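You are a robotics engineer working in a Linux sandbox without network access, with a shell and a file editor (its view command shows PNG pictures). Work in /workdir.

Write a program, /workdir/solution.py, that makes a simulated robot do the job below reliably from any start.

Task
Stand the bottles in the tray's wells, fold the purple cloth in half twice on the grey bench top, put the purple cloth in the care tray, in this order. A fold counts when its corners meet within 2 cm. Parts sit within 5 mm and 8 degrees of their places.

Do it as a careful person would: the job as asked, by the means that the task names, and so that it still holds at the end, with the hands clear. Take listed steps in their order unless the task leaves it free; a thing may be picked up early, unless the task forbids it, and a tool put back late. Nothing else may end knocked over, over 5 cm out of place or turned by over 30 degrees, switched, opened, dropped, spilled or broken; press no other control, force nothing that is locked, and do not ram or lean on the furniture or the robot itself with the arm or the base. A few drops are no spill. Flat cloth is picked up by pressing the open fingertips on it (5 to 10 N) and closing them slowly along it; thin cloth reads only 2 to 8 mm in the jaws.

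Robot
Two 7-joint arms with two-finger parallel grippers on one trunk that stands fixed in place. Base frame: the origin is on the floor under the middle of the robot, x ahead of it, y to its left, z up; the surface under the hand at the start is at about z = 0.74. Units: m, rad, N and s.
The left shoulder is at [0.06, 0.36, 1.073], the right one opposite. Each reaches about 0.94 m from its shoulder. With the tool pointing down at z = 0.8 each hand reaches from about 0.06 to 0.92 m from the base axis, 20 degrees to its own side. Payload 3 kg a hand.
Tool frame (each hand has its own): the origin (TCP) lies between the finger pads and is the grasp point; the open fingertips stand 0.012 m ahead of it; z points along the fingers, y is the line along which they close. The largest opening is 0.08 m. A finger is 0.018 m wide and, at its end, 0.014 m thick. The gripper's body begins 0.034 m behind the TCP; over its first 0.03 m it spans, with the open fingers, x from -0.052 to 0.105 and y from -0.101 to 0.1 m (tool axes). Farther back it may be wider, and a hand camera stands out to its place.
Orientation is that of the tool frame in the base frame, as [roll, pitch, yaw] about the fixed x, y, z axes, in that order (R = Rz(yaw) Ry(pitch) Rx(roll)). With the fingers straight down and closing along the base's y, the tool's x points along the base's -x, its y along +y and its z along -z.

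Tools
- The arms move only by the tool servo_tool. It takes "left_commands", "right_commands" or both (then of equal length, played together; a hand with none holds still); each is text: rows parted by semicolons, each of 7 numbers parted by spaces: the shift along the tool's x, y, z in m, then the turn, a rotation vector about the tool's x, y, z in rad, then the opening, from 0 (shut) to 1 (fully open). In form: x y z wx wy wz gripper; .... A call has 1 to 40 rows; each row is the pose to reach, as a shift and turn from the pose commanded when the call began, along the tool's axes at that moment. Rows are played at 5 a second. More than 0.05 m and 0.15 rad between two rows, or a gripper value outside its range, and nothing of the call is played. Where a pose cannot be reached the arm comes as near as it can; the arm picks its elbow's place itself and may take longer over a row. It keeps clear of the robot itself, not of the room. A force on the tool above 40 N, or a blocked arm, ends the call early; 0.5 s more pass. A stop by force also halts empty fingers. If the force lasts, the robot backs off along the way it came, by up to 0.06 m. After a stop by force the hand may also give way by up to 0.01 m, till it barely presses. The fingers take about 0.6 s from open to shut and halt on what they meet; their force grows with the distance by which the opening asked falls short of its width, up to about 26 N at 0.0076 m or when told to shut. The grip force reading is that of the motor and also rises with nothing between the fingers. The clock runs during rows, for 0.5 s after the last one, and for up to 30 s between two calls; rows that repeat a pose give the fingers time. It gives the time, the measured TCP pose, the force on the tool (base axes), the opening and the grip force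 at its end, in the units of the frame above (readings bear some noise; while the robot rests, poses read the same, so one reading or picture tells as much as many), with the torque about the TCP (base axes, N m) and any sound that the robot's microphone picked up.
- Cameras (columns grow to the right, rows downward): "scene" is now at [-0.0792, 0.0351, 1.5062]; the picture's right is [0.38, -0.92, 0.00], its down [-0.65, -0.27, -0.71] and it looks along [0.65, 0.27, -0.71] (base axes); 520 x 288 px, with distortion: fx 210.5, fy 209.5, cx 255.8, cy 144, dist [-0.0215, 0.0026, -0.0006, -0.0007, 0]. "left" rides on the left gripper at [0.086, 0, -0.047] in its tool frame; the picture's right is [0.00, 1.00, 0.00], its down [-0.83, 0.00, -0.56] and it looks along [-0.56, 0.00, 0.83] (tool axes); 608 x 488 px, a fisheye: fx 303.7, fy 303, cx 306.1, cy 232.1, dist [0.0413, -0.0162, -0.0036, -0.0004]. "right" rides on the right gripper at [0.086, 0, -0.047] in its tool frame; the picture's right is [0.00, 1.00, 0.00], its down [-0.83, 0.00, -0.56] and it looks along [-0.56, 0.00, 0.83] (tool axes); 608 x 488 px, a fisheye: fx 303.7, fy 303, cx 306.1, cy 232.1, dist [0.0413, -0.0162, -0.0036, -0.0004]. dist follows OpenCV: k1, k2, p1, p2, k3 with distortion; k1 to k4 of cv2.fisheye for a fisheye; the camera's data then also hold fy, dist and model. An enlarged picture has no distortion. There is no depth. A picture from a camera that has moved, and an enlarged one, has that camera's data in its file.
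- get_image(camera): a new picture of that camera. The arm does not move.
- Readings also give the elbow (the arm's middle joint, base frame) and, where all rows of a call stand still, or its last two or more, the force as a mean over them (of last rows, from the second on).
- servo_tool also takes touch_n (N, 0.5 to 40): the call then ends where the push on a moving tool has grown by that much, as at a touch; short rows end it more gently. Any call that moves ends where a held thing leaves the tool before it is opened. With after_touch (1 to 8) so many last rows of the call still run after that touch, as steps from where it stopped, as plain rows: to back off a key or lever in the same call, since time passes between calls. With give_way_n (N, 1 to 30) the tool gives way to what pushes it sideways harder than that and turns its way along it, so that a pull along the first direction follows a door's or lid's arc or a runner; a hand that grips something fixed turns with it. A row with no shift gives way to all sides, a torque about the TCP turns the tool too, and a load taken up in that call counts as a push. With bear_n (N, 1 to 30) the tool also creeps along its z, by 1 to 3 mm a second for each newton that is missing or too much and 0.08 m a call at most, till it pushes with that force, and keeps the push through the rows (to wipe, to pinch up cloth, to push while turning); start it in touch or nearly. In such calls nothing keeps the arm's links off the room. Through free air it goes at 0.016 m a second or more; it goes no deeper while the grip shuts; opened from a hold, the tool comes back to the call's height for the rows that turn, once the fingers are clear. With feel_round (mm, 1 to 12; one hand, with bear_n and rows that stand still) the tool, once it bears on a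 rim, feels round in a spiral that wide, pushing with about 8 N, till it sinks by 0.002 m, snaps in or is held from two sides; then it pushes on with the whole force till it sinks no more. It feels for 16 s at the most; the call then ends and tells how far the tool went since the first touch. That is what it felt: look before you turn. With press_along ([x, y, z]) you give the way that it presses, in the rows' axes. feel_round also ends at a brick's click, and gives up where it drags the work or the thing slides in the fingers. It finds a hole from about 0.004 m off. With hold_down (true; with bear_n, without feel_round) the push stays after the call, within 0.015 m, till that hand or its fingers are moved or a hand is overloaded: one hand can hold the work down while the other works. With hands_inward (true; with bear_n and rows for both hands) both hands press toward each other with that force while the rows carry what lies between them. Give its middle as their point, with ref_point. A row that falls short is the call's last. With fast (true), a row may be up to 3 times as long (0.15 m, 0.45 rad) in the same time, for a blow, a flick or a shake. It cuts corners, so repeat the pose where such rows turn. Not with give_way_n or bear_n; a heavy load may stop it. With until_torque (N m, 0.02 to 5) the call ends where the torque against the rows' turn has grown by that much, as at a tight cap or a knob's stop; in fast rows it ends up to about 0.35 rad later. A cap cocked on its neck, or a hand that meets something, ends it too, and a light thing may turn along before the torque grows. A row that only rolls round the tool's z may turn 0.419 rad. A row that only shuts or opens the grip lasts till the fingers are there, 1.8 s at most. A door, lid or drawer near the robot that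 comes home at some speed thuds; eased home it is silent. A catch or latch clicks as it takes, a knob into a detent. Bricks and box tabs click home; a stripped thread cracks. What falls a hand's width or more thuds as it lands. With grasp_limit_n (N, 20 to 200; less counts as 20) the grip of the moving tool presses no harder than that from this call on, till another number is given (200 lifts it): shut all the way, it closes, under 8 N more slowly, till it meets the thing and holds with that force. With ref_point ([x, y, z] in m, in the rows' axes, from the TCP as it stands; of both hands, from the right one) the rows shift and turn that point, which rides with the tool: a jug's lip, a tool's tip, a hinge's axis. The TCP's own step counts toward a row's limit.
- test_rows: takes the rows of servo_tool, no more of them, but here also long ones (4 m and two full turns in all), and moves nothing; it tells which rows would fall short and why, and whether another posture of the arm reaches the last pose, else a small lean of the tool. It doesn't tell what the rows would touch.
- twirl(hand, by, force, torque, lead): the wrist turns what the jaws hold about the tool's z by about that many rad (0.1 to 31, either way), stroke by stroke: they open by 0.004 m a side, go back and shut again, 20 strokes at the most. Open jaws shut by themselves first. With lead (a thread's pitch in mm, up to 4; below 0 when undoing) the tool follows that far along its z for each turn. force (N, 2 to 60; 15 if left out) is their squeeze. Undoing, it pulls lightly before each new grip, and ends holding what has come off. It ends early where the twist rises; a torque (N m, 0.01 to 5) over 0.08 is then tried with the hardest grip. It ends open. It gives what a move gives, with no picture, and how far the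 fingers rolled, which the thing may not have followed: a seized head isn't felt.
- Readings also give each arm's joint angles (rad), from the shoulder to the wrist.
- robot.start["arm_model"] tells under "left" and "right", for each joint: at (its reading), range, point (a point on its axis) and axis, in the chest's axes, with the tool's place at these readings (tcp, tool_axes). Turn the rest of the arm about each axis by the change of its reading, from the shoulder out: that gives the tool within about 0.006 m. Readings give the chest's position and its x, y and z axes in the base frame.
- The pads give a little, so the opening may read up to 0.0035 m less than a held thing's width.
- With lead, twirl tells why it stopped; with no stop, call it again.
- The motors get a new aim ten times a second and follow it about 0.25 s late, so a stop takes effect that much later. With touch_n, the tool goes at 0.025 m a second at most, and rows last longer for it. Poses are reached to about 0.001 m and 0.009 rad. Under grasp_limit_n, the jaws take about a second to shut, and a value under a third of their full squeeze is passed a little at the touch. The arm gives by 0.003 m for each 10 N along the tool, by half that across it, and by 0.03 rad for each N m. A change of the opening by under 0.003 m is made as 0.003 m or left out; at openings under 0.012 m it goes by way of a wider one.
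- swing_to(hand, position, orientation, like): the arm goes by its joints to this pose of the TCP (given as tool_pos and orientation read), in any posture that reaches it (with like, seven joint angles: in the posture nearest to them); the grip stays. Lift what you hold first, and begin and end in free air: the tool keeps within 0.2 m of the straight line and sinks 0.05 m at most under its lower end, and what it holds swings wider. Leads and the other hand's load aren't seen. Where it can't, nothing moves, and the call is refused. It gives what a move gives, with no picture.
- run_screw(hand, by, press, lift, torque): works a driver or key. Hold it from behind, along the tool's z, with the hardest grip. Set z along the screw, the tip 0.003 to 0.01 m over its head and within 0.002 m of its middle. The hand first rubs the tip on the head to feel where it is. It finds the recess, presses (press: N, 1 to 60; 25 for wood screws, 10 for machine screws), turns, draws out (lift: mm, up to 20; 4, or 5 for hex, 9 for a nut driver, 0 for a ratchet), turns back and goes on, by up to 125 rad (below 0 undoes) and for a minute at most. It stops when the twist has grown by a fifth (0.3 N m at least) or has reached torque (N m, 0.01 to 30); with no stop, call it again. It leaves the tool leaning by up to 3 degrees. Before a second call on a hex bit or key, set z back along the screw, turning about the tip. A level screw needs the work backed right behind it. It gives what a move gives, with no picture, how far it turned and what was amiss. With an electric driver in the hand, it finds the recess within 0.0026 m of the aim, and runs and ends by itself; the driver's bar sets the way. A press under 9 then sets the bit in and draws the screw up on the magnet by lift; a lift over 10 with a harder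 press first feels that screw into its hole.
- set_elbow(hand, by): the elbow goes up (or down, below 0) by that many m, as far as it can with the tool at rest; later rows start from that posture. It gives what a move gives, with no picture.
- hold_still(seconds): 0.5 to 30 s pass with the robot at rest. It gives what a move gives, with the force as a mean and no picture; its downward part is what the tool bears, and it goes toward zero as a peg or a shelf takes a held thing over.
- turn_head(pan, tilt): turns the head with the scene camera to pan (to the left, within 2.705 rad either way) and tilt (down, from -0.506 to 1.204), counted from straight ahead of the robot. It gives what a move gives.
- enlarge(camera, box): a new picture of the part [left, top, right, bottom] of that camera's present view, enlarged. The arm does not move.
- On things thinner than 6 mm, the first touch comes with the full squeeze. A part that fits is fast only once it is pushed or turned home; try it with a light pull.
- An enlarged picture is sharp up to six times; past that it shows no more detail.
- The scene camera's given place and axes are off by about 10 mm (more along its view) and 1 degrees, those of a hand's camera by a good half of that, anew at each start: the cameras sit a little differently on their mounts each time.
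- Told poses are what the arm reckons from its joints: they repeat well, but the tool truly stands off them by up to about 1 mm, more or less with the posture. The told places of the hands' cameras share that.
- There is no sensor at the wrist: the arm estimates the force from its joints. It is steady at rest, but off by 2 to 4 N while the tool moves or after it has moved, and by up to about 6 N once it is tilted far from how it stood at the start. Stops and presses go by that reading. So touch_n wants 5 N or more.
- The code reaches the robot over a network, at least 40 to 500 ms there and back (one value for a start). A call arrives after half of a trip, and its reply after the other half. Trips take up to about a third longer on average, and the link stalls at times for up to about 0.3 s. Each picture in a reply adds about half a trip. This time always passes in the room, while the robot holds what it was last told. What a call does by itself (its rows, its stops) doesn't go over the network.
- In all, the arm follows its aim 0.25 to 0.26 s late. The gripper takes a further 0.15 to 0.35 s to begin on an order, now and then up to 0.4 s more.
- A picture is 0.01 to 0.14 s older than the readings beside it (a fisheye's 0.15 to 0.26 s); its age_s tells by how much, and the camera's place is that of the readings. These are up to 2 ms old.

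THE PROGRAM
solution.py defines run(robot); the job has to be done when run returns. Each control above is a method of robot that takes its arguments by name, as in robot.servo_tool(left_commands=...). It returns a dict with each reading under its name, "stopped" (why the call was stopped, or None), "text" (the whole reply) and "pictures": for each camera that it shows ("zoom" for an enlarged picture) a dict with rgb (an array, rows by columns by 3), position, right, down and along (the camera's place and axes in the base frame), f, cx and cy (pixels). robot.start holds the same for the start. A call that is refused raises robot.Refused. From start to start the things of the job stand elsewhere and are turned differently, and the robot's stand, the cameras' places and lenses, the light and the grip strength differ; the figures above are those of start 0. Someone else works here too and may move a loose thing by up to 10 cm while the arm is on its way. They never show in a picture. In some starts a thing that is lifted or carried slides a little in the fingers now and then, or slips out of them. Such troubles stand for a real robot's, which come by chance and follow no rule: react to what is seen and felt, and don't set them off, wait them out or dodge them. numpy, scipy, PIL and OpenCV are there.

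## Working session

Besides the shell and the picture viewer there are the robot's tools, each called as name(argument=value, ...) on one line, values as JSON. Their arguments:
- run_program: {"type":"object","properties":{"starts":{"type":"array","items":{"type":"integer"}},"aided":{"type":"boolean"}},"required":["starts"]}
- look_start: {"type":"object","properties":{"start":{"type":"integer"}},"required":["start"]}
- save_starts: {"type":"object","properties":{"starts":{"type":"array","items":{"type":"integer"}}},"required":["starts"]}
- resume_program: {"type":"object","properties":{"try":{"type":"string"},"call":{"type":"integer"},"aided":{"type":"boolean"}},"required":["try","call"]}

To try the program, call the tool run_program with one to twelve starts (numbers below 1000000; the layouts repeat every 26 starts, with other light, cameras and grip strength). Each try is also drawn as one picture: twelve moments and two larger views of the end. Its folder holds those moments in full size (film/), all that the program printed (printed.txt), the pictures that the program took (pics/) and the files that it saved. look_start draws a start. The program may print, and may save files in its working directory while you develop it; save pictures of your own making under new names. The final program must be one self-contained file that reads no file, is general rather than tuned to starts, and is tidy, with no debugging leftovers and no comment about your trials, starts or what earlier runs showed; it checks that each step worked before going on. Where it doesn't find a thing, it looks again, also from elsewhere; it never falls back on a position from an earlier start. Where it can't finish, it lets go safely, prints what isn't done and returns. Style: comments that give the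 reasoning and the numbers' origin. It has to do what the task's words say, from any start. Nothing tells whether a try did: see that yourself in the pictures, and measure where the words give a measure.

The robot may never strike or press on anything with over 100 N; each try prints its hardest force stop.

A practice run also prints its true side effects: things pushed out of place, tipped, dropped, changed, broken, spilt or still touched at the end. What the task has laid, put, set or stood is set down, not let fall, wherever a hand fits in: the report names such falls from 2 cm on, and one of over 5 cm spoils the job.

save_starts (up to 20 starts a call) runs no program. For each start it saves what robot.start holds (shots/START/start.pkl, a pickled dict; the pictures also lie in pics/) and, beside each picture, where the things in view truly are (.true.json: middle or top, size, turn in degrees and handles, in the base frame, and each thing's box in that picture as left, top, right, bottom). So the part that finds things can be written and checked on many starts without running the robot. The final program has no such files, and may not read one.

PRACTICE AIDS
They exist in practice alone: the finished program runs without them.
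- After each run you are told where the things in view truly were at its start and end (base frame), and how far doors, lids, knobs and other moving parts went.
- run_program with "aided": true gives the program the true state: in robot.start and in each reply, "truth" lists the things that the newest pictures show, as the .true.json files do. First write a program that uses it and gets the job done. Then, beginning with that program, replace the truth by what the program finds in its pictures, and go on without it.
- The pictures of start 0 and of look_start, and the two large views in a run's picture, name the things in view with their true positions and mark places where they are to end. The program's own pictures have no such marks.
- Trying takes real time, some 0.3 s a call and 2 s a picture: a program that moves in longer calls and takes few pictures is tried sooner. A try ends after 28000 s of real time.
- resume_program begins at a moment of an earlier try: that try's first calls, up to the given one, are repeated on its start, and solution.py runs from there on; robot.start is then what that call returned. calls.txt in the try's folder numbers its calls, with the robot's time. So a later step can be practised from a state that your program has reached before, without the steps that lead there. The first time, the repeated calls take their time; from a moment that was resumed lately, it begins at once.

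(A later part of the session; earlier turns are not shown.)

View /workdir/tmp/left0.png

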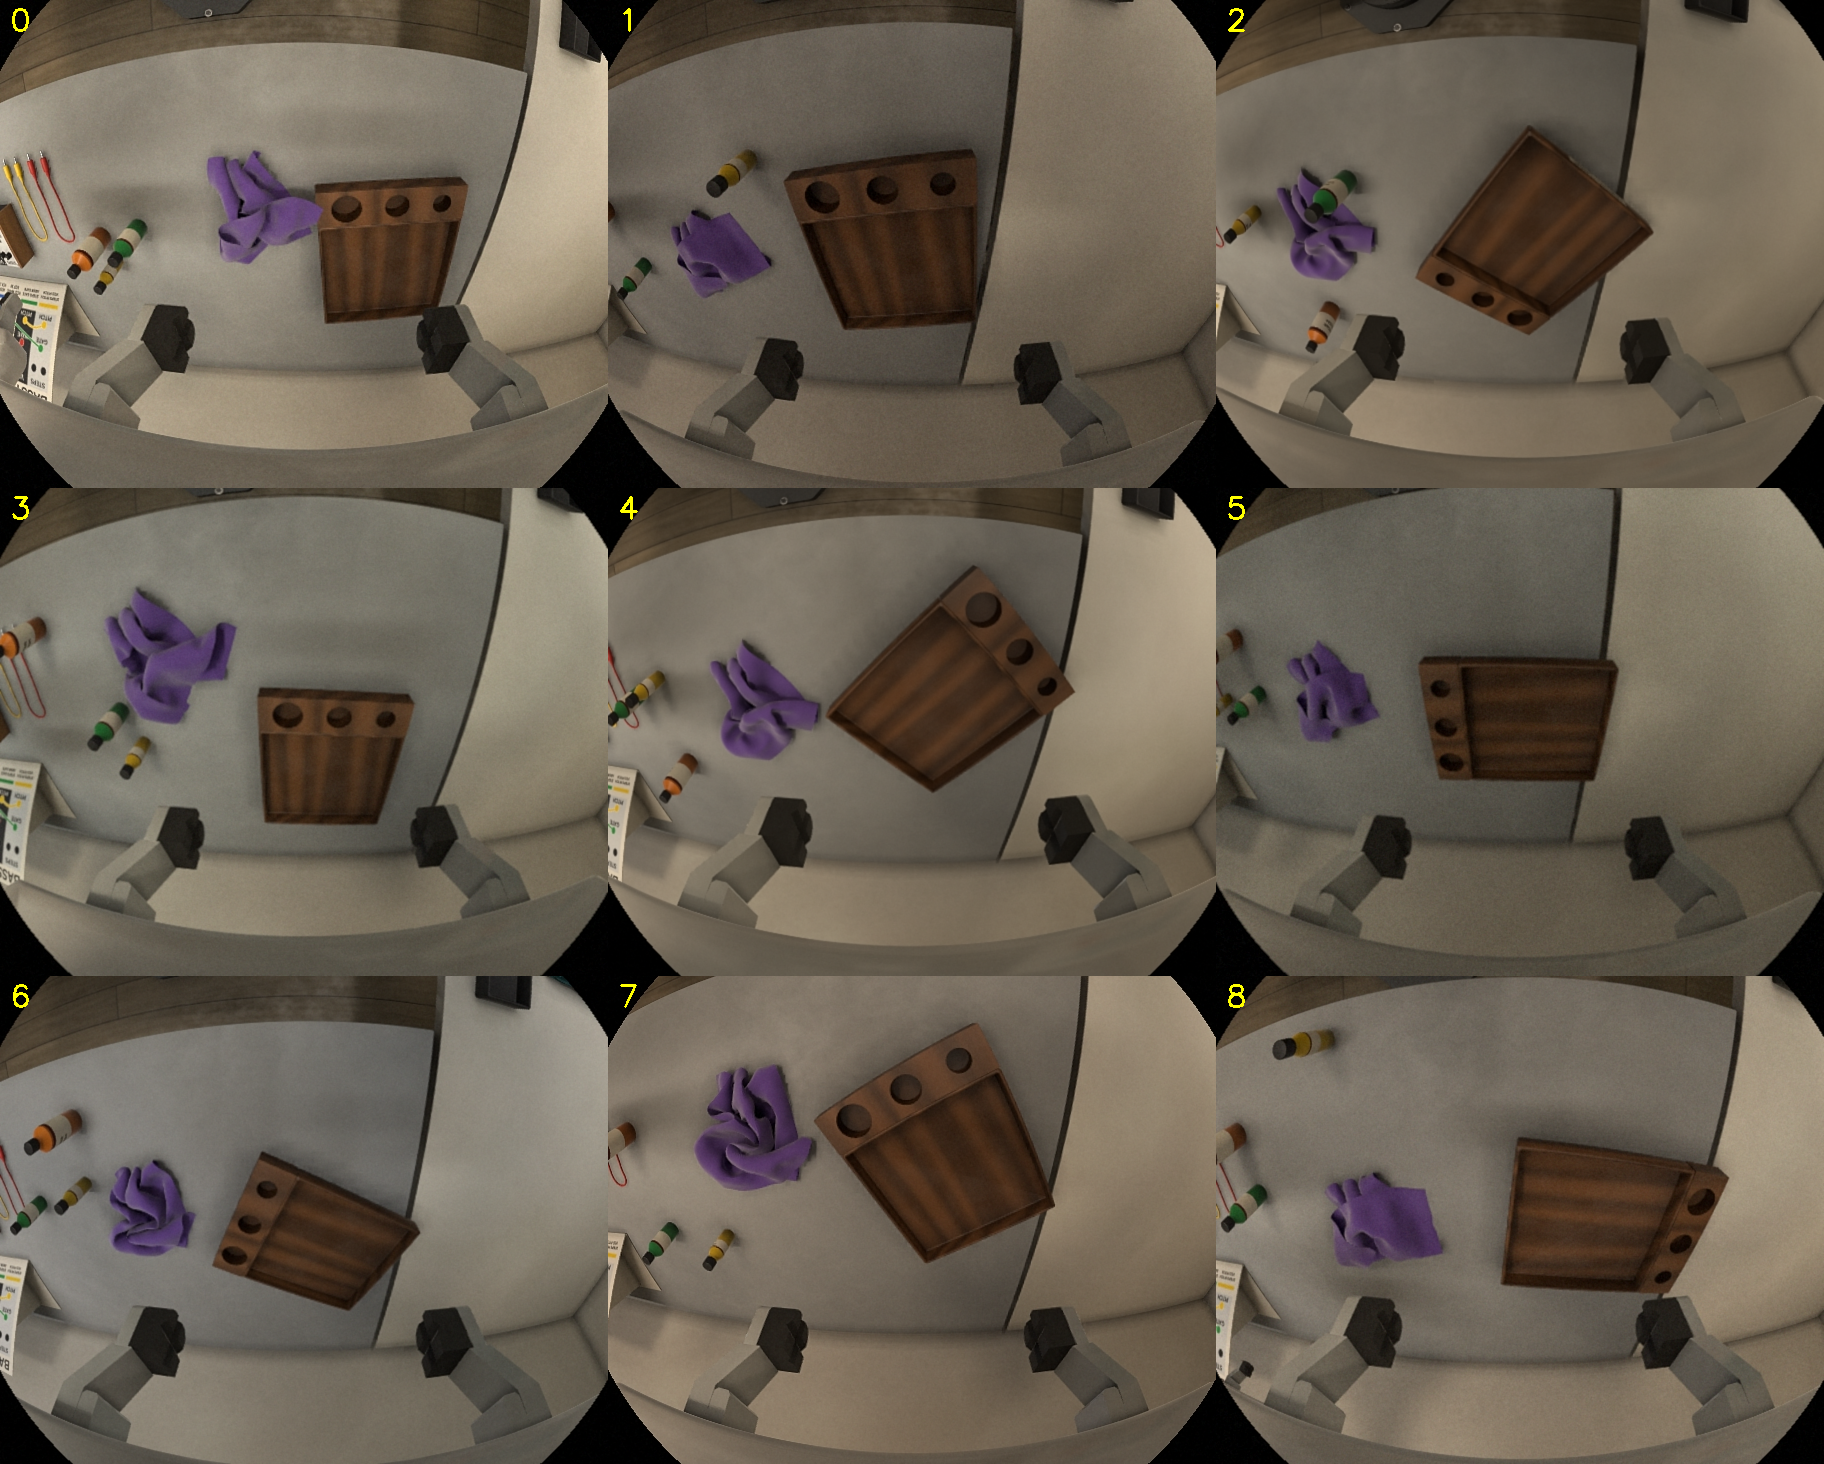

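View /workdir/tmp/right0.png

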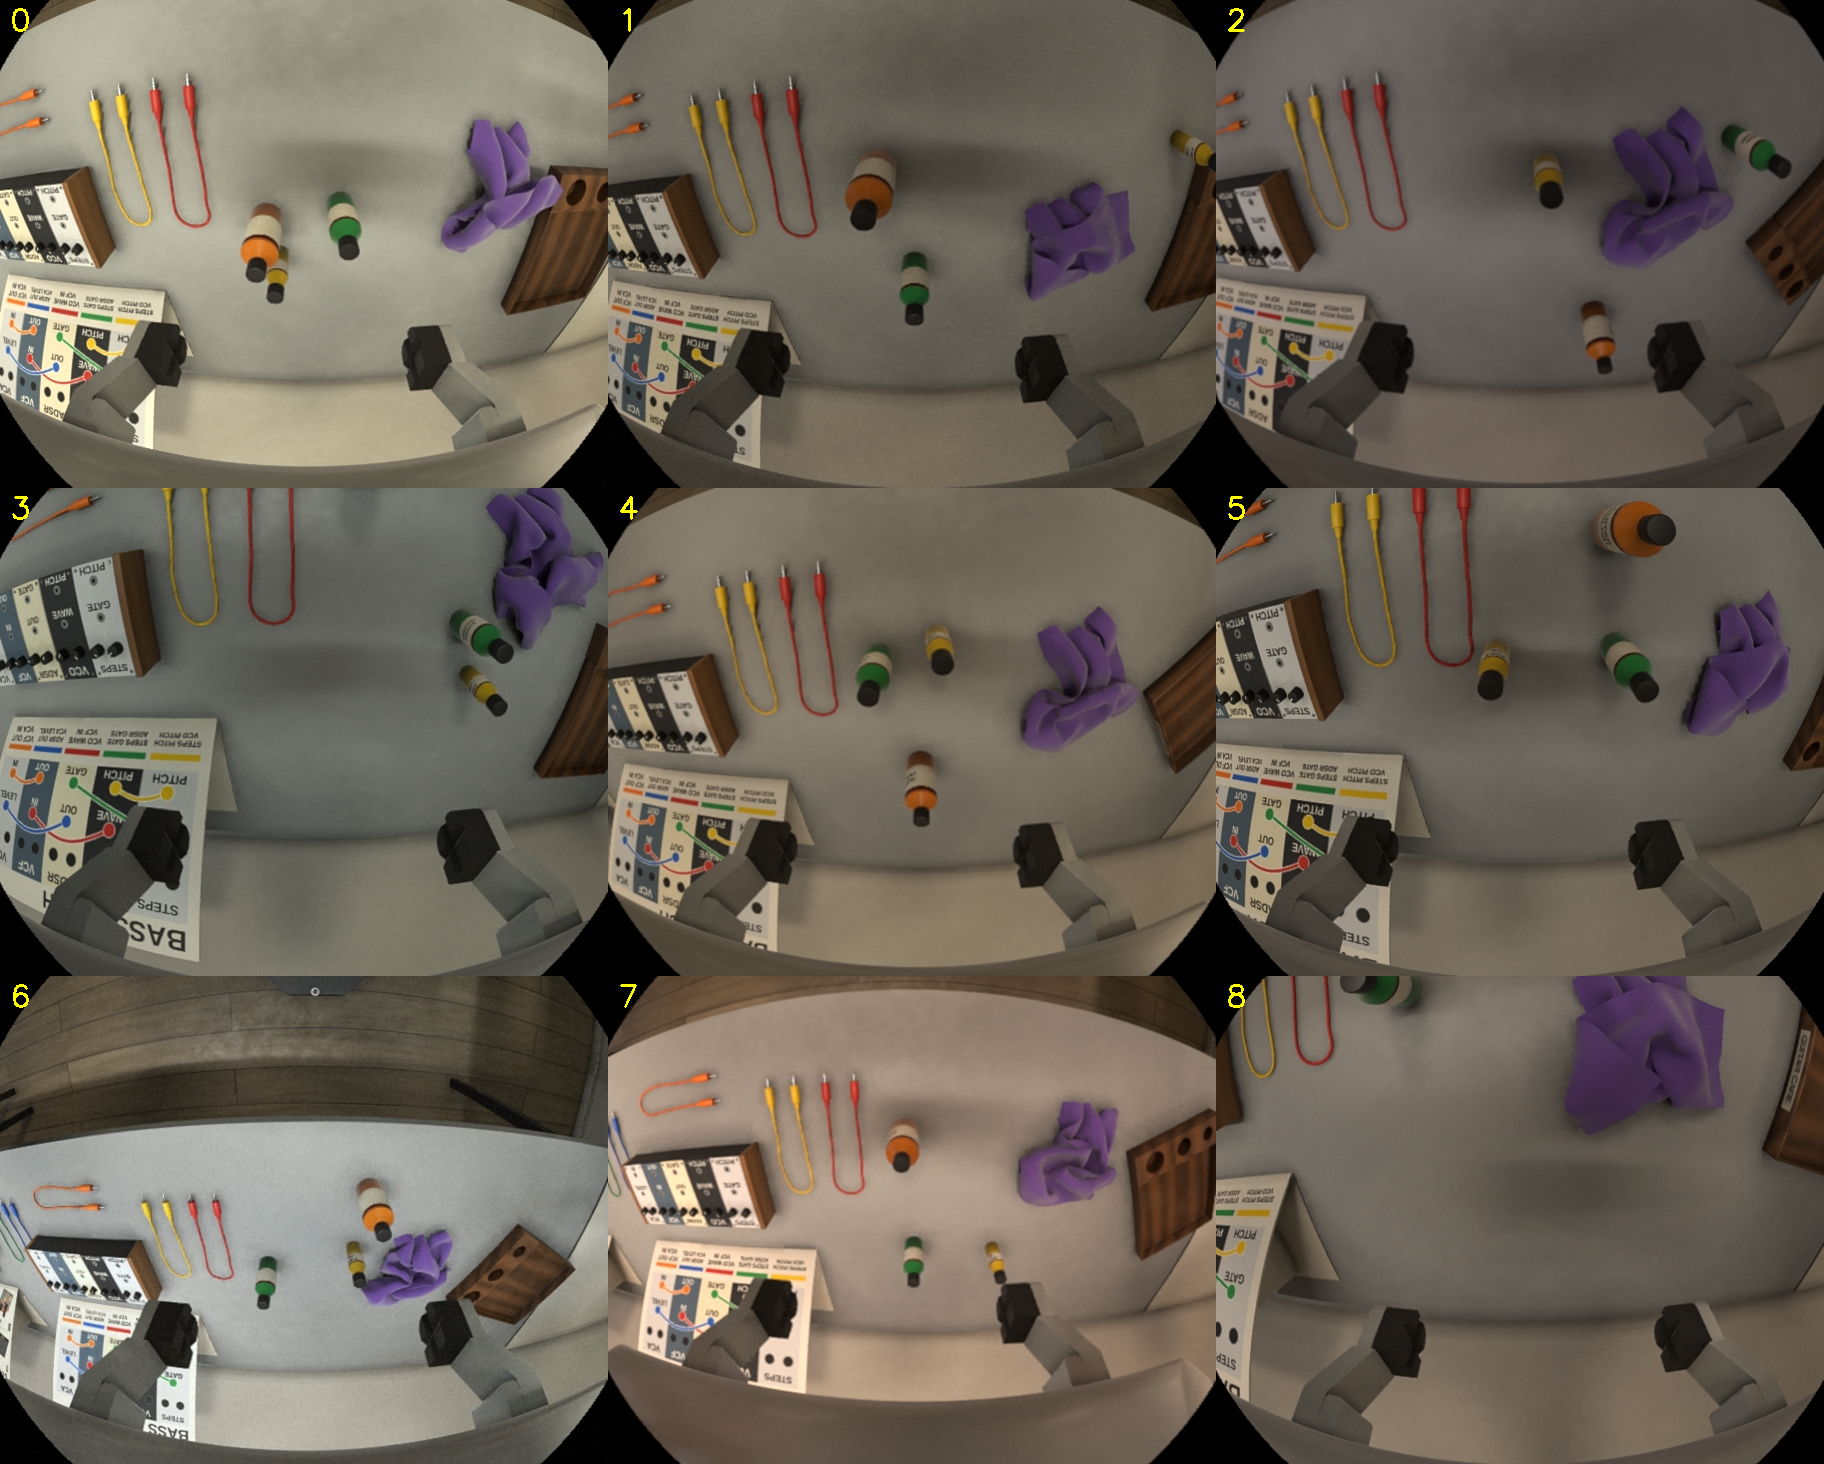

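View /workdir/tmp/scene0.png

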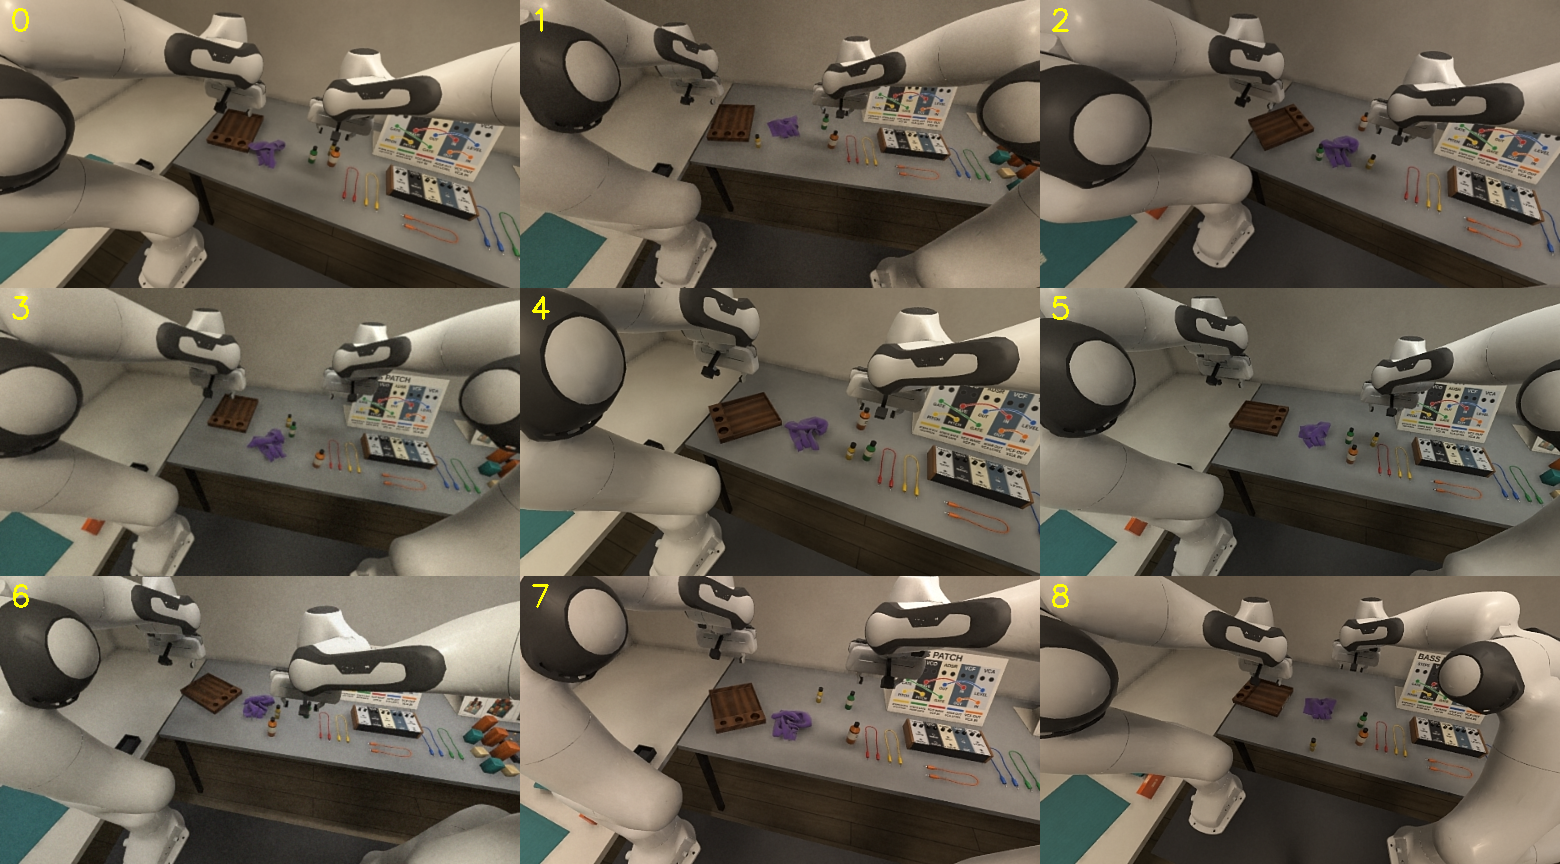

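```bash
cd /workdir; cat > tmp/t.py <<'E'
import json,glob,pickle,numpy as np
for s in range(32):
    T={}
    for c in ['scene','left','right']:
        for t in json.load(open(f'shots/{s}/pics/000_{c}.true.json'))['things']:
            T[t['name']]=t
    st=pickle.load(open(f'shots/{s}/start.pkl','rb'))
    o=f"{s}: "
    for n,t in T.items():
        if 'bottle' in n: o+=f"{n[:3]} {t['centre'][:2]} {t['size'][1:]} "
    t=T['care tray']; o+=f"\n    tray {t['centre']} {t['size']} {t['yaw']} "
    t=T['purple cloth']; o+=f"cloth {t['centre']} {t['lies_open']} {t['top_z']} L{np.round(st['left_tool_pos'],2).tolist()} R{np.round(st['right_tool_pos'],2).tolist()}"
    print(o)
    if s<4: print([ (n,t.get('centre')) for n,t in T.items()])
E
python3 tmp/t.py
```

```text
0: pol [0.634, -0.049] [0.04, 0.11] cle [0.615, 0.041] [0.033, 0.098] oil [0.692, -0.035] [0.026, 0.086] 
    tray [0.67, 0.457, 0.755] [0.22, 0.276, 0.03] 95.0 cloth [0.588, 0.246, 0.758] 0.23 0.8 L[0.44, 0.32, 1.08] R[0.52, -0.01, 1.01]
[('care tray', [0.67, 0.457, 0.755]), ('polish bottle', [0.634, -0.049, 0.795]), ('cleaner bottle', [0.615, 0.041, 0.789]), ('oil bottle', [0.692, -0.035, 0.783]), ('purple cloth', [0.588, 0.246, 0.758]), ('tray', None), ('red plug', [0.481, -0.165, 0.746]), ('red lead', [0.581, -0.145, 0.743]), ('yellow plug', [0.481, -0.25, 0.746]), ('yellow lead', [0.58, -0.23, 0.743]), ('orange plug', [0.48, -0.36, 0.746])]
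1: pol [0.607, -0.142] [0.04, 0.11] cle [0.737, -0.103] [0.033, 0.098] oil [0.544, 0.225] [0.026, 0.086] 
    tray [0.689, 0.408, 0.755] [0.22, 0.276, 0.03] 97.0 cloth [0.702, 0.105, 0.758] 0.24 0.789 L[0.52, 0.43, 1.03] R[0.57, -0.11, 1.0]
[('care tray', [0.689, 0.408, 0.755]), ('polish bottle', [0.607, -0.142, 0.795]), ('cleaner bottle', [0.737, -0.103, 0.789]), ('oil bottle', [0.544, 0.225, 0.783]), ('purple cloth', [0.702, 0.105, 0.758]), ('grey bench top', None), ('tray', None), ('red plug', [0.531, -0.265, 0.746]), ('red lead', [0.631, -0.245, 0.743]), ('yellow plug', [0.531, -0.35, 0.746]), ('yellow lead', [0.63, -0.33, 0.743]), ('tape tray', [0.27, 0.624, 0.757]), ('orange plug', [0.49, -0.461, 0.746])]
2: pol [0.745, 0.028] [0.04, 0.11] cle [0.469, 0.166] [0.033, 0.098] oil [0.515, -0.054] [0.026, 0.086] 
    tray [0.577, 0.421, 0.755] [0.22, 0.276, 0.03] -127.0 cloth [0.554, 0.091, 0.754] 0.27 0.785 L[0.4, 0.4, 1.04] R[0.48, -0.07, 1.0]
[('care tray', [0.577, 0.421, 0.755]), ('polish bottle', [0.745, 0.028, 0.795]), ('cleaner bottle', [0.469, 0.166, 0.789]), ('oil bottle', [0.515, -0.054, 0.783]), ('purple cloth', [0.554, 0.091, 0.754]), ('grey bench top', None), ('tray', None), ('red plug', [0.431, -0.265, 0.746]), ('red lead', [0.531, -0.245, 0.743]), ('yellow plug', [0.431, -0.35, 0.746]), ('yellow lead', [0.53, -0.33, 0.743]), ('tape tray', [0.17, 0.624, 0.757])]
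3: pol [0.476, -0.16] [0.04, 0.11] cle [0.638, -0.03] [0.033, 0.098] oil [0.704, -0.005] [0.026, 0.086] 
    tray [0.746, 0.313, 0.755] [0.22, 0.276, 0.03] 87.0 cloth [0.55, 0.069, 0.756] 0.27 0.786 L[0.49, 0.27, 1.07] R[0.63, -0.21, 1.02]
[('care tray', [0.746, 0.313, 0.755]), ('polish bottle', [0.476, -0.16, 0.795]), ('cleaner bottle', [0.638, -0.03, 0.789]), ('oil bottle', [0.704, -0.005, 0.783]), ('purple cloth', [0.55, 0.069, 0.756]), ('tray', None), ('red lead', [0.581, -0.245, 0.743]), ('yellow lead', [0.58, -0.33, 0.743]), ('red plug', [0.481, -0.265, 0.746]), ('yellow plug', [0.481, -0.35, 0.746]), ('orange plug', [0.44, -0.46, 0.746]), ('modular synthesizer', [0.62, -0.535, 0.772]), ('patch chart', [0.869, -0.535, 0.873])]
4: pol [0.729, -0.015] [0.04, 0.11] cle [0.568, -0.065] [0.033, 0.098] oil [0.543, 0.0] [0.026, 0.086] 
    tray [0.582, 0.48, 0.755] [0.22, 0.276, 0.03] 46.0 cloth [0.604, 0.191, 0.754] 0.27 0.785 L[0.46, 0.43, 1.06] R[0.53, -0.03, 1.02]
5: pol [0.51, -0.094] [0.04, 0.11] cle [0.626, -0.078] [0.033, 0.098] oil [0.633, -0.197] [0.026, 0.086] 
    tray [0.691, 0.418, 0.755] [0.22, 0.276, 0.03] 179.0 cloth [0.642, 0.095, 0.756] 0.24 0.786 L[0.51, 0.42, 1.09] R[0.6, -0.18, 0.99]
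6: pol [0.553, 0.056] [0.04, 0.11] cle [0.704, -0.104] [0.033, 0.098] oil [0.666, 0.043] [0.026, 0.086] 
    tray [0.784, 0.434, 0.755] [0.22, 0.276, 0.03] 153.0 cloth [0.728, 0.154, 0.756] 0.27 0.79 L[0.54, 0.42, 1.09] R[0.41, -0.04, 1.08]
7: pol [0.595, -0.158] [0.04, 0.11] cle [0.803, -0.143] [0.033, 0.098] oil [0.812, 0.0] [0.026, 0.086] 
    tray [0.669, 0.377, 0.755] [0.22, 0.276, 0.03] 121.0 cloth [0.624, 0.105, 0.756] 0.28 0.789 L[0.59, 0.33, 1.07] R[0.54, -0.15, 1.09]
8: pol [0.44, -0.143] [0.04, 0.11] cle [0.544, -0.14] [0.033, 0.098] oil [0.342, 0.063] [0.026, 0.086] 
    tray [0.601, 0.406, 0.755] [0.22, 0.276, 0.03] -7.0 cloth [0.601, 0.074, 0.758] 0.24 0.791 L[0.43, 0.29, 1.03] R[0.67, -0.03, 0.98]
9: pol [0.636, -0.074] [0.04, 0.11] cle [0.877, -0.048] [0.033, 0.098] oil [0.571, -0.078] [0.026, 0.086] 
    tray [0.534, 0.387, 0.755] [0.22, 0.276, 0.03] -178.0 cloth [0.658, 0.113, 0.757] 0.24 0.787 L[0.52, 0.3, 1.08] R[0.68, -0.13, 1.0]
10: pol [0.69, -0.098] [0.04, 0.11] cle [0.478, -0.072] [0.033, 0.098] oil [0.843, 0.002] [0.026, 0.086] 
    tray [0.622, 0.476, 0.755] [0.22, 0.276, 0.03] 178.0 cloth [0.621, 0.142, 0.758] 0.23 0.793 L[0.49, 0.31, 1.08] R[0.57, -0.12, 1.02]
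11: pol [0.794, -0.14] [0.04, 0.11] cle [0.403, -0.096] [0.033, 0.098] oil [0.697, -0.316] [0.026, 0.086] 
    tray [0.597, 0.374, 0.755] [0.22, 0.276, 0.03] 126.0 cloth [0.626, 0.109, 0.757] 0.24 0.807 L[0.57, 0.36, 1.07] R[0.64, -0.22, 1.05]
12: pol [0.755, -0.209] [0.04, 0.11] cle [0.639, -0.128] [0.033, 0.098] oil [0.793, -0.038] [0.026, 0.086] 
    tray [0.603, 0.379, 0.755] [0.22, 0.276, 0.03] -49.0 cloth [0.654, 0.091, 0.754] 0.27 0.785 L[0.53, 0.4, 1.09] R[0.6, -0.19, 1.06]
13: pol [0.634, -0.175] [0.04, 0.11] cle [0.401, -0.099] [0.033, 0.098] oil [0.581, -0.111] [0.026, 0.086] 
    tray [0.63, 0.359, 0.755] [0.22, 0.276, 0.03] 85.0 cloth [0.606, 0.112, 0.758] 0.22 0.788 L[0.52, 0.32, 1.02] R[0.66, -0.14, 0.98]
14: pol [0.499, -0.058] [0.04, 0.11] cle [0.814, -0.129] [0.033, 0.098] oil [0.682, -0.057] [0.026, 0.086] 
    tray [0.556, 0.352, 0.755] [0.22, 0.276, 0.03] -103.0 cloth [0.575, 0.121, 0.756] 0.26 0.793 L[0.41, 0.32, 1.02] R[0.42, -0.58, 1.03]
15: pol [0.49, -0.051] [0.04, 0.11] cle [0.793, 0.027] [0.033, 0.098] oil [0.691, -0.169] [0.026, 0.086] 
    tray [0.596, 0.356, 0.755] [0.22, 0.276, 0.03] 113.0 cloth [0.554, 0.091, 0.754] 0.27 0.785 L[0.53, 0.43, 0.99] R[0.54, -0.16, 1.03]
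16: pol [0.486, -0.13] [0.04, 0.11] cle [0.647, -0.068] [0.033, 0.098] oil [0.736, 0.112] [0.026, 0.086] 
    tray [0.599, 0.427, 0.755] [0.22, 0.276, 0.03] -148.0 cloth [0.545, 0.129, 0.756] 0.24 0.793 L[0.46, 0.31, 1.05] R[0.52, -0.09, 1.01]
17: pol [0.892, -0.002] [0.04, 0.11] cle [0.777, -0.142] [0.033, 0.098] oil [0.68, -0.038] [0.026, 0.086] 
    tray [0.727, 0.613, 0.755] [0.22, 0.276, 0.03] -170.0 cloth [0.688, 0.253, 0.757] 0.23 0.793 L[0.4, 0.33, 1.03] R[0.44, -0.53, 1.05]
18: pol [0.634, -0.099] [0.04, 0.11] cle [0.842, -0.013] [0.033, 0.098] oil [0.525, 0.013] [0.026, 0.086] 
    tray [0.639, 0.429, 0.755] [0.22, 0.276, 0.03] 136.0 cloth [0.545, 0.116, 0.759] 0.2 0.8 L[0.43, 0.36, 1.09] R[0.43, -0.55, 1.09]
19: pol [0.733, -0.132] [0.04, 0.11] cle [0.796, -0.195] [0.033, 0.098] oil [0.652, -0.105] [0.026, 0.086] 
    tray [0.659, 0.353, 0.755] [0.22, 0.276, 0.03] -3.0 cloth [0.674, 0.065, 0.757] 0.24 0.804 L[0.46, 0.27, 1.03] R[0.41, -0.6, 1.01]
20: pol [0.649, -0.102] [0.04, 0.11] cle [0.584, -0.007] [0.033, 0.098] oil [0.737, -0.028] [0.026, 0.086] 
    tray [0.61, 0.382, 0.755] [0.22, 0.276, 0.03] 139.0 cloth [0.694, 0.134, 0.758] 0.24 0.789 L[0.45, 0.26, 1.03] R[0.66, -0.18, 0.98]
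21: pol [0.819, -0.222] [0.04, 0.11] cle [0.68, -0.098] [0.033, 0.098] oil [0.798, -0.091] [0.026, 0.086] 
    tray [0.677, 0.434, 0.755] [0.22, 0.276, 0.03] -133.0 cloth [0.722, 0.074, 0.759] 0.22 0.796 L[0.43, 0.29, 1.06] R[0.41, -0.59, 1.06]
22: pol [0.783, -0.156] [0.04, 0.11] cle [0.86, -0.039] [0.033, 0.098] oil [0.783, -0.073] [0.026, 0.086] 
    tray [0.672, 0.44, 0.755] [0.22, 0.276, 0.03] 10.0 cloth [0.657, 0.085, 0.757] 0.23 0.796 L[0.45, 0.34, 1.09] R[0.56, -0.12, 1.06]
23: pol [0.535, -0.075] [0.04, 0.11] cle [0.467, -0.114] [0.033, 0.098] oil [0.818, -0.013] [0.026, 0.086] 
    tray [0.602, 0.398, 0.755] [0.22, 0.276, 0.03] 105.0 cloth [0.612, 0.162, 0.757] 0.23 0.81 L[0.5, 0.37, 1.04] R[0.48, -0.07, 1.05]
24: pol [0.494, -0.088] [0.04, 0.11] cle [0.657, -0.049] [0.033, 0.098] oil [0.753, -0.101] [0.026, 0.086] 
    tray [0.608, 0.404, 0.755] [0.22, 0.276, 0.03] 108.0 cloth [0.64, 0.088, 0.757] 0.26 0.792 L[0.45, 0.4, 1.08] R[0.41, -0.05, 1.08]
25: pol [0.464, -0.1] [0.04, 0.11] cle [0.705, -0.025] [0.033, 0.098] oil [0.373, -0.042] [0.026, 0.086] 
    tray [0.624, 0.49, 0.755] [0.22, 0.276, 0.03] -178.0 cloth [0.592, 0.118, 0.758] 0.29 0.794 L[0.43, 0.41, 1.0] R[0.54, -0.1, 1.05]
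26: pol [0.634, -0.049] [0.04, 0.11] cle [0.615, 0.041] [0.033, 0.098] oil [0.692, -0.035] [0.026, 0.086] 
    tray [0.67, 0.457, 0.755] [0.22, 0.276, 0.03] 95.0 cloth [0.588, 0.246, 0.758] 0.23 0.8 L[0.44, 0.39, 1.03] R[0.64, -0.05, 1.08]
27: pol [0.607, -0.142] [0.04, 0.11] cle [0.737, -0.103] [0.033, 0.098] oil [0.544, 0.225] [0.026, 0.086] 
    tray [0.689, 0.408, 0.755] [0.22, 0.276, 0.03] 97.0 cloth [0.702, 0.105, 0.758] 0.24 0.789 L[0.52, 0.43, 1.09] R[0.65, -0.11, 1.03]
28: pol [0.745, 0.027] [0.04, 0.11] cle [0.469, 0.166] [0.033, 0.098] oil [0.515, -0.054] [0.026, 0.086] 
    tray [0.577, 0.42, 0.755] [0.22, 0.276, 0.03] -127.0 cloth [0.554, 0.091, 0.754] 0.27 0.785 L[0.44, 0.38, 1.0] R[0.48, -0.05, 1.01]
29: pol [0.476, -0.16] [0.04, 0.11] cle [0.638, -0.03] [0.033, 0.098] oil [0.704, -0.005] [0.026, 0.086] 
    tray [0.746, 0.313, 0.755] [0.22, 0.276, 0.03] 87.0 cloth [0.55, 0.069, 0.756] 0.27 0.786 L[0.44, 0.29, 1.06] R[0.54, -0.17, 1.05]
30: pol [0.729, -0.016] [0.04, 0.11] cle [0.568, -0.066] [0.033, 0.098] oil [0.543, -0.001] [0.026, 0.086] 
    tray [0.582, 0.48, 0.755] [0.22, 0.276, 0.03] 46.0 cloth [0.604, 0.191, 0.754] 0.27 0.785 L[0.45, 0.49, 1.09] R[0.6, 0.02, 0.99]
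31: pol [0.51, -0.094] [0.04, 0.11] cle [0.626, -0.078] [0.033, 0.098] oil [0.633, -0.197] [0.026, 0.086] 
    tray [0.691, 0.418, 0.755] [0.22, 0.276, 0.03] 179.0 cloth [0.642, 0.095, 0.756] 0.24 0.786 L[0.56, 0.35, 1.08] R[0.48, -0.07, 0.99]
```

```bash
cd /workdir; cat > tmp/t.py <<'E'
import json,glob,pickle,numpy as np
seen=set()
for s in range(26):
    T={}
    for c in ['scene','left','right']:
        for t in json.load(open(f'shots/{s}/pics/000_{c}.true.json'))['things']:
            T[t['name']]=t
    for n,t in T.items():
        if n not in seen: seen.add(n); t=dict(t); t.pop('box',None); print(s,t)
for s in range(26):
    T={}
    for c in ['scene','left','right']:
        for t in json.load(open(f'shots/{s}/pics/000_{c}.true.json'))['things']:
            T[t['name']]=t
    g=T.get('grey bench top',{}); print(s,g.get('top'),g.get('size'),g.get('yaw'),T.get('red lead',{}).get('centre'),T['purple cloth']['own_corners'])
E
python3 tmp/t.py
```

```text
0 {'name': 'care tray', 'centre': [0.67, 0.457, 0.755], 'size': [0.22, 0.276, 0.03], 'yaw': 95.0, 'tilt': 0, 'foot_top_z': [0.74, 0.77]}
0 {'name': 'polish bottle', 'centre': [0.634, -0.049, 0.795], 'size': [0.04, 0.04, 0.11], 'yaw': 98.0, 'tilt': 0, 'foot_top_z': [0.74, 0.85]}
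0 {'name': 'cleaner bottle', 'centre': [0.615, 0.041, 0.789], 'size': [0.033, 0.033, 0.098], 'yaw': 89.0, 'tilt': 0, 'foot_top_z': [0.74, 0.838]}
0 {'name': 'oil bottle', 'centre': [0.692, -0.035, 0.783], 'size': [0.026, 0.026, 0.086], 'yaw': 64.0, 'tilt': 0, 'foot_top_z': [0.74, 0.826]}
0 {'name': 'purple cloth', 'centre': [0.588, 0.246, 0.758], 'corners': [[0.497, 0.189, 0.747], [0.673, 0.194, 0.756], [0.626, 0.333, 0.742], [0.565, 0.347, 0.771]], 'top_z': 0.8, 'own_corners': [[0.495, 0.262, 0.741], [0.497, 0.189, 0.747], [0.644, 0.268, 0.743], [0.565, 0.347, 0.771]], 'lies_open': 0.23}
0 {'name': 'tray', 'top': [0.698, 0.46, 0.745], 'size': [0.21, 0.21], 'yaw': 95.0}
0 {'name': 'red plug', 'centre': [0.481, -0.165, 0.746], 'size': [0.012, 0.012, 0.049], 'yaw': -90.0, 'tilt': 90, 'foot_top_z': [0.74, 0.752]}
0 {'name': 'red lead', 'centre': [0.581, -0.145, 0.743], 'corners': [[0.504, -0.125, 0.746], [0.504, -0.165, 0.746], [0.64, -0.164, 0.742], [0.644, -0.129, 0.742]], 'top_z': 0.746}
0 {'name': 'yellow plug', 'centre': [0.481, -0.25, 0.746], 'size': [0.012, 0.012, 0.049], 'yaw': -90.0, 'tilt': 90, 'foot_top_z': [0.74, 0.752]}
0 {'name': 'yellow lead', 'centre': [0.58, -0.23, 0.743], 'corners': [[0.504, -0.21, 0.746], [0.504, -0.25, 0.746], [0.64, -0.242, 0.742], [0.64, -0.211, 0.742]], 'top_z': 0.746}
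0 {'name': 'orange plug', 'centre': [0.48, -0.36, 0.746], 'size': [0.012, 0.012, 0.049], 'yaw': -180.0, 'tilt': 90, 'foot_top_z': [0.74, 0.752]}
1 {'name': 'grey bench top', 'top': [0.749, -0.467, 0.74], 'size': [1.996, 0.688], 'yaw': -90.0}
1 {'name': 'tape tray', 'centre': [0.27, 0.624, 0.757], 'size': [0.15, 0.07, 0.035], 'yaw': 0.0, 'tilt': 0, 'foot_top_z': [0.74, 0.775]}
3 {'name': 'modular synthesizer', 'centre': [0.62, -0.535, 0.772], 'size': [0.3, 0.134, 0.064], 'yaw': -90.0, 'tilt': 0, 'foot_top_z': [0.74, 0.804]}
3 {'name': 'patch chart', 'centre': [0.869, -0.535, 0.873], 'size': [0.42, 0.193, 0.265], 'yaw': -90.0, 'tilt': 0, 'foot_top_z': [0.74, 1.005]}
14 {'name': 'orange lead', 'centre': [0.41, -0.56, 0.743], 'corners': [[0.39, -0.484, 0.746], [0.398, -0.62, 0.742], [0.429, -0.62, 0.742], [0.43, -0.484, 0.746]], 'top_z': 0.746}
14 {'name': 'blue plug', 'centre': [0.431, -0.76, 0.746], 'size': [0.012, 0.012, 0.049], 'yaw': -90.0, 'tilt': 90, 'foot_top_z': [0.74, 0.752]}
14 {'name': 'blue lead', 'centre': [0.53, -0.74, 0.743], 'corners': [[0.454, -0.72, 0.746], [0.454, -0.76, 0.746], [0.59, -0.758, 0.742], [0.591, -0.727, 0.742]], 'top_z': 0.746}
14 {'name': 'green plug', 'centre': [0.431, -0.805, 0.746], 'size': [0.012, 0.012, 0.049], 'yaw': -90.0, 'tilt': 90, 'foot_top_z': [0.74, 0.752]}
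17 {'name': 'teal block', 'centre': [0.535, -0.83, 0.77], 'size': [0.04, 0.04, 0.06], 'yaw': -90.0, 'tilt': 0, 'foot_top_z': [0.74, 0.8]}
0 None None None [0.581, -0.145, 0.743] [[0.495, 0.262, 0.741], [0.497, 0.189, 0.747], [0.644, 0.268, 0.743], [0.565, 0.347, 0.771]]
1 [0.749, -0.467, 0.74] [1.996, 0.688] -90.0 [0.631, -0.245, 0.743] [[0.623, 0.108, 0.741], [0.658, 0.025, 0.744], [0.735, 0.132, 0.77], [0.624, 0.167, 0.741]]
2 [0.649, -0.467, 0.74] [1.996, 0.688] -90.0 [0.531, -0.245, 0.743] [[0.443, 0.091, 0.741], [0.485, 0.016, 0.741], [0.594, 0.081, 0.743], [0.6, 0.169, 0.741]]
3 None None None [0.581, -0.245, 0.743] [[0.444, 0.05, 0.741], [0.5, -0.019, 0.741], [0.631, 0.099, 0.741], [0.512, 0.186, 0.742]]
4 [0.699, -0.367, 0.74] [1.996, 0.688] -90.0 [0.581, -0.145, 0.743] [[0.493, 0.191, 0.741], [0.535, 0.116, 0.741], [0.644, 0.181, 0.743], [0.65, 0.269, 0.741]]
5 [0.699, -0.467, 0.74] [1.996, 0.688] -90.0 [0.581, -0.245, 0.743] [[0.538, 0.106, 0.741], [0.573, 0.031, 0.752], [0.677, 0.107, 0.77], [0.603, 0.176, 0.741]]
6 [0.799, -0.417, 0.74] [1.996, 0.688] -90.0 None [[0.64, 0.201, 0.741], [0.653, 0.111, 0.741], [0.801, 0.112, 0.741], [0.731, 0.245, 0.744]]
7 [0.749, -0.467, 0.74] [1.996, 0.688] -90.0 [0.631, -0.245, 0.743] [[0.548, 0.161, 0.741], [0.537, 0.069, 0.743], [0.671, 0.06, 0.741], [0.64, 0.199, 0.75]]
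8 [0.649, -0.467, 0.74] [1.996, 0.688] -90.0 [0.531, -0.245, 0.743] [[0.528, 0.1, 0.741], [0.544, 0.006, 0.745], [0.625, 0.083, 0.778], [0.545, 0.162, 0.741]]
9 None None None [0.631, -0.245, 0.743] [[0.565, 0.126, 0.753], [0.604, 0.03, 0.742], [0.716, 0.108, 0.741], [0.608, 0.161, 0.746]]
10 None None None [0.631, -0.245, 0.743] [[0.54, 0.174, 0.742], [0.549, 0.081, 0.744], [0.678, 0.146, 0.762], [0.614, 0.243, 0.741]]
11 [0.699, -0.467, 0.74] [1.996, 0.688] -90.0 [0.581, -0.245, 0.743] [[0.556, 0.133, 0.741], [0.53, 0.069, 0.743], [0.661, 0.13, 0.762], [0.576, 0.18, 0.741]]
12 [0.749, -0.467, 0.74] [1.996, 0.688] -90.0 [0.631, -0.245, 0.743] [[0.543, 0.091, 0.741], [0.585, 0.016, 0.741], [0.694, 0.082, 0.743], [0.7, 0.169, 0.741]]
13 [0.699, -0.467, 0.74] [1.996, 0.688] -90.0 [0.581, -0.245, 0.743] [[0.507, 0.119, 0.756], [0.539, 0.042, 0.745], [0.638, 0.133, 0.77], [0.572, 0.203, 0.741]]
14 [0.649, -0.467, 0.74] [1.996, 0.688] -90.0 None [[0.475, 0.118, 0.741], [0.553, 0.063, 0.741], [0.674, 0.123, 0.741], [0.526, 0.202, 0.75]]
15 None None None [0.531, -0.245, 0.743] [[0.443, 0.091, 0.741], [0.485, 0.016, 0.741], [0.594, 0.081, 0.743], [0.6, 0.169, 0.741]]
16 [0.649, -0.467, 0.74] [1.996, 0.688] -90.0 [0.531, -0.245, 0.743] [[0.457, 0.142, 0.741], [0.477, 0.064, 0.748], [0.567, 0.149, 0.764], [0.498, 0.23, 0.741]]
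17 None None None None [[0.594, 0.249, 0.754], [0.626, 0.174, 0.741], [0.744, 0.265, 0.741], [0.651, 0.346, 0.741]]
18 None None None None [[0.47, 0.151, 0.755], [0.491, 0.058, 0.745], [0.621, 0.123, 0.745], [0.491, 0.184, 0.741]]
19 None None None None [[0.574, 0.066, 0.741], [0.597, -0.003, 0.743], [0.708, 0.102, 0.763], [0.651, 0.163, 0.741]]
20 None None None [0.631, -0.245, 0.743] [[0.595, 0.138, 0.753], [0.621, 0.06, 0.75], [0.733, 0.157, 0.757], [0.644, 0.219, 0.741]]
21 None None None None [[0.627, 0.08, 0.763], [0.668, 0.005, 0.751], [0.783, 0.075, 0.756], [0.67, 0.151, 0.741]]
22 None None None [0.681, -0.245, 0.743] [[0.558, 0.098, 0.747], [0.584, 0.026, 0.744], [0.706, 0.096, 0.755], [0.64, 0.175, 0.741]]
23 [0.699, -0.417, 0.74] [1.996, 0.688] -90.0 [0.581, -0.195, 0.743] [[0.527, 0.186, 0.741], [0.528, 0.103, 0.747], [0.638, 0.182, 0.776], [0.568, 0.241, 0.741]]
24 None None None [0.631, -0.195, 0.743] [[0.568, 0.134, 0.741], [0.578, 0.024, 0.741], [0.731, 0.119, 0.746], [0.619, 0.187, 0.741]]
25 [0.649, -0.467, 0.74] [1.996, 0.688] -90.0 [0.531, -0.245, 0.743] [[0.494, 0.071, 0.743], [0.572, 0.037, 0.741], [0.63, 0.15, 0.741], [0.591, 0.226, 0.741]]
```

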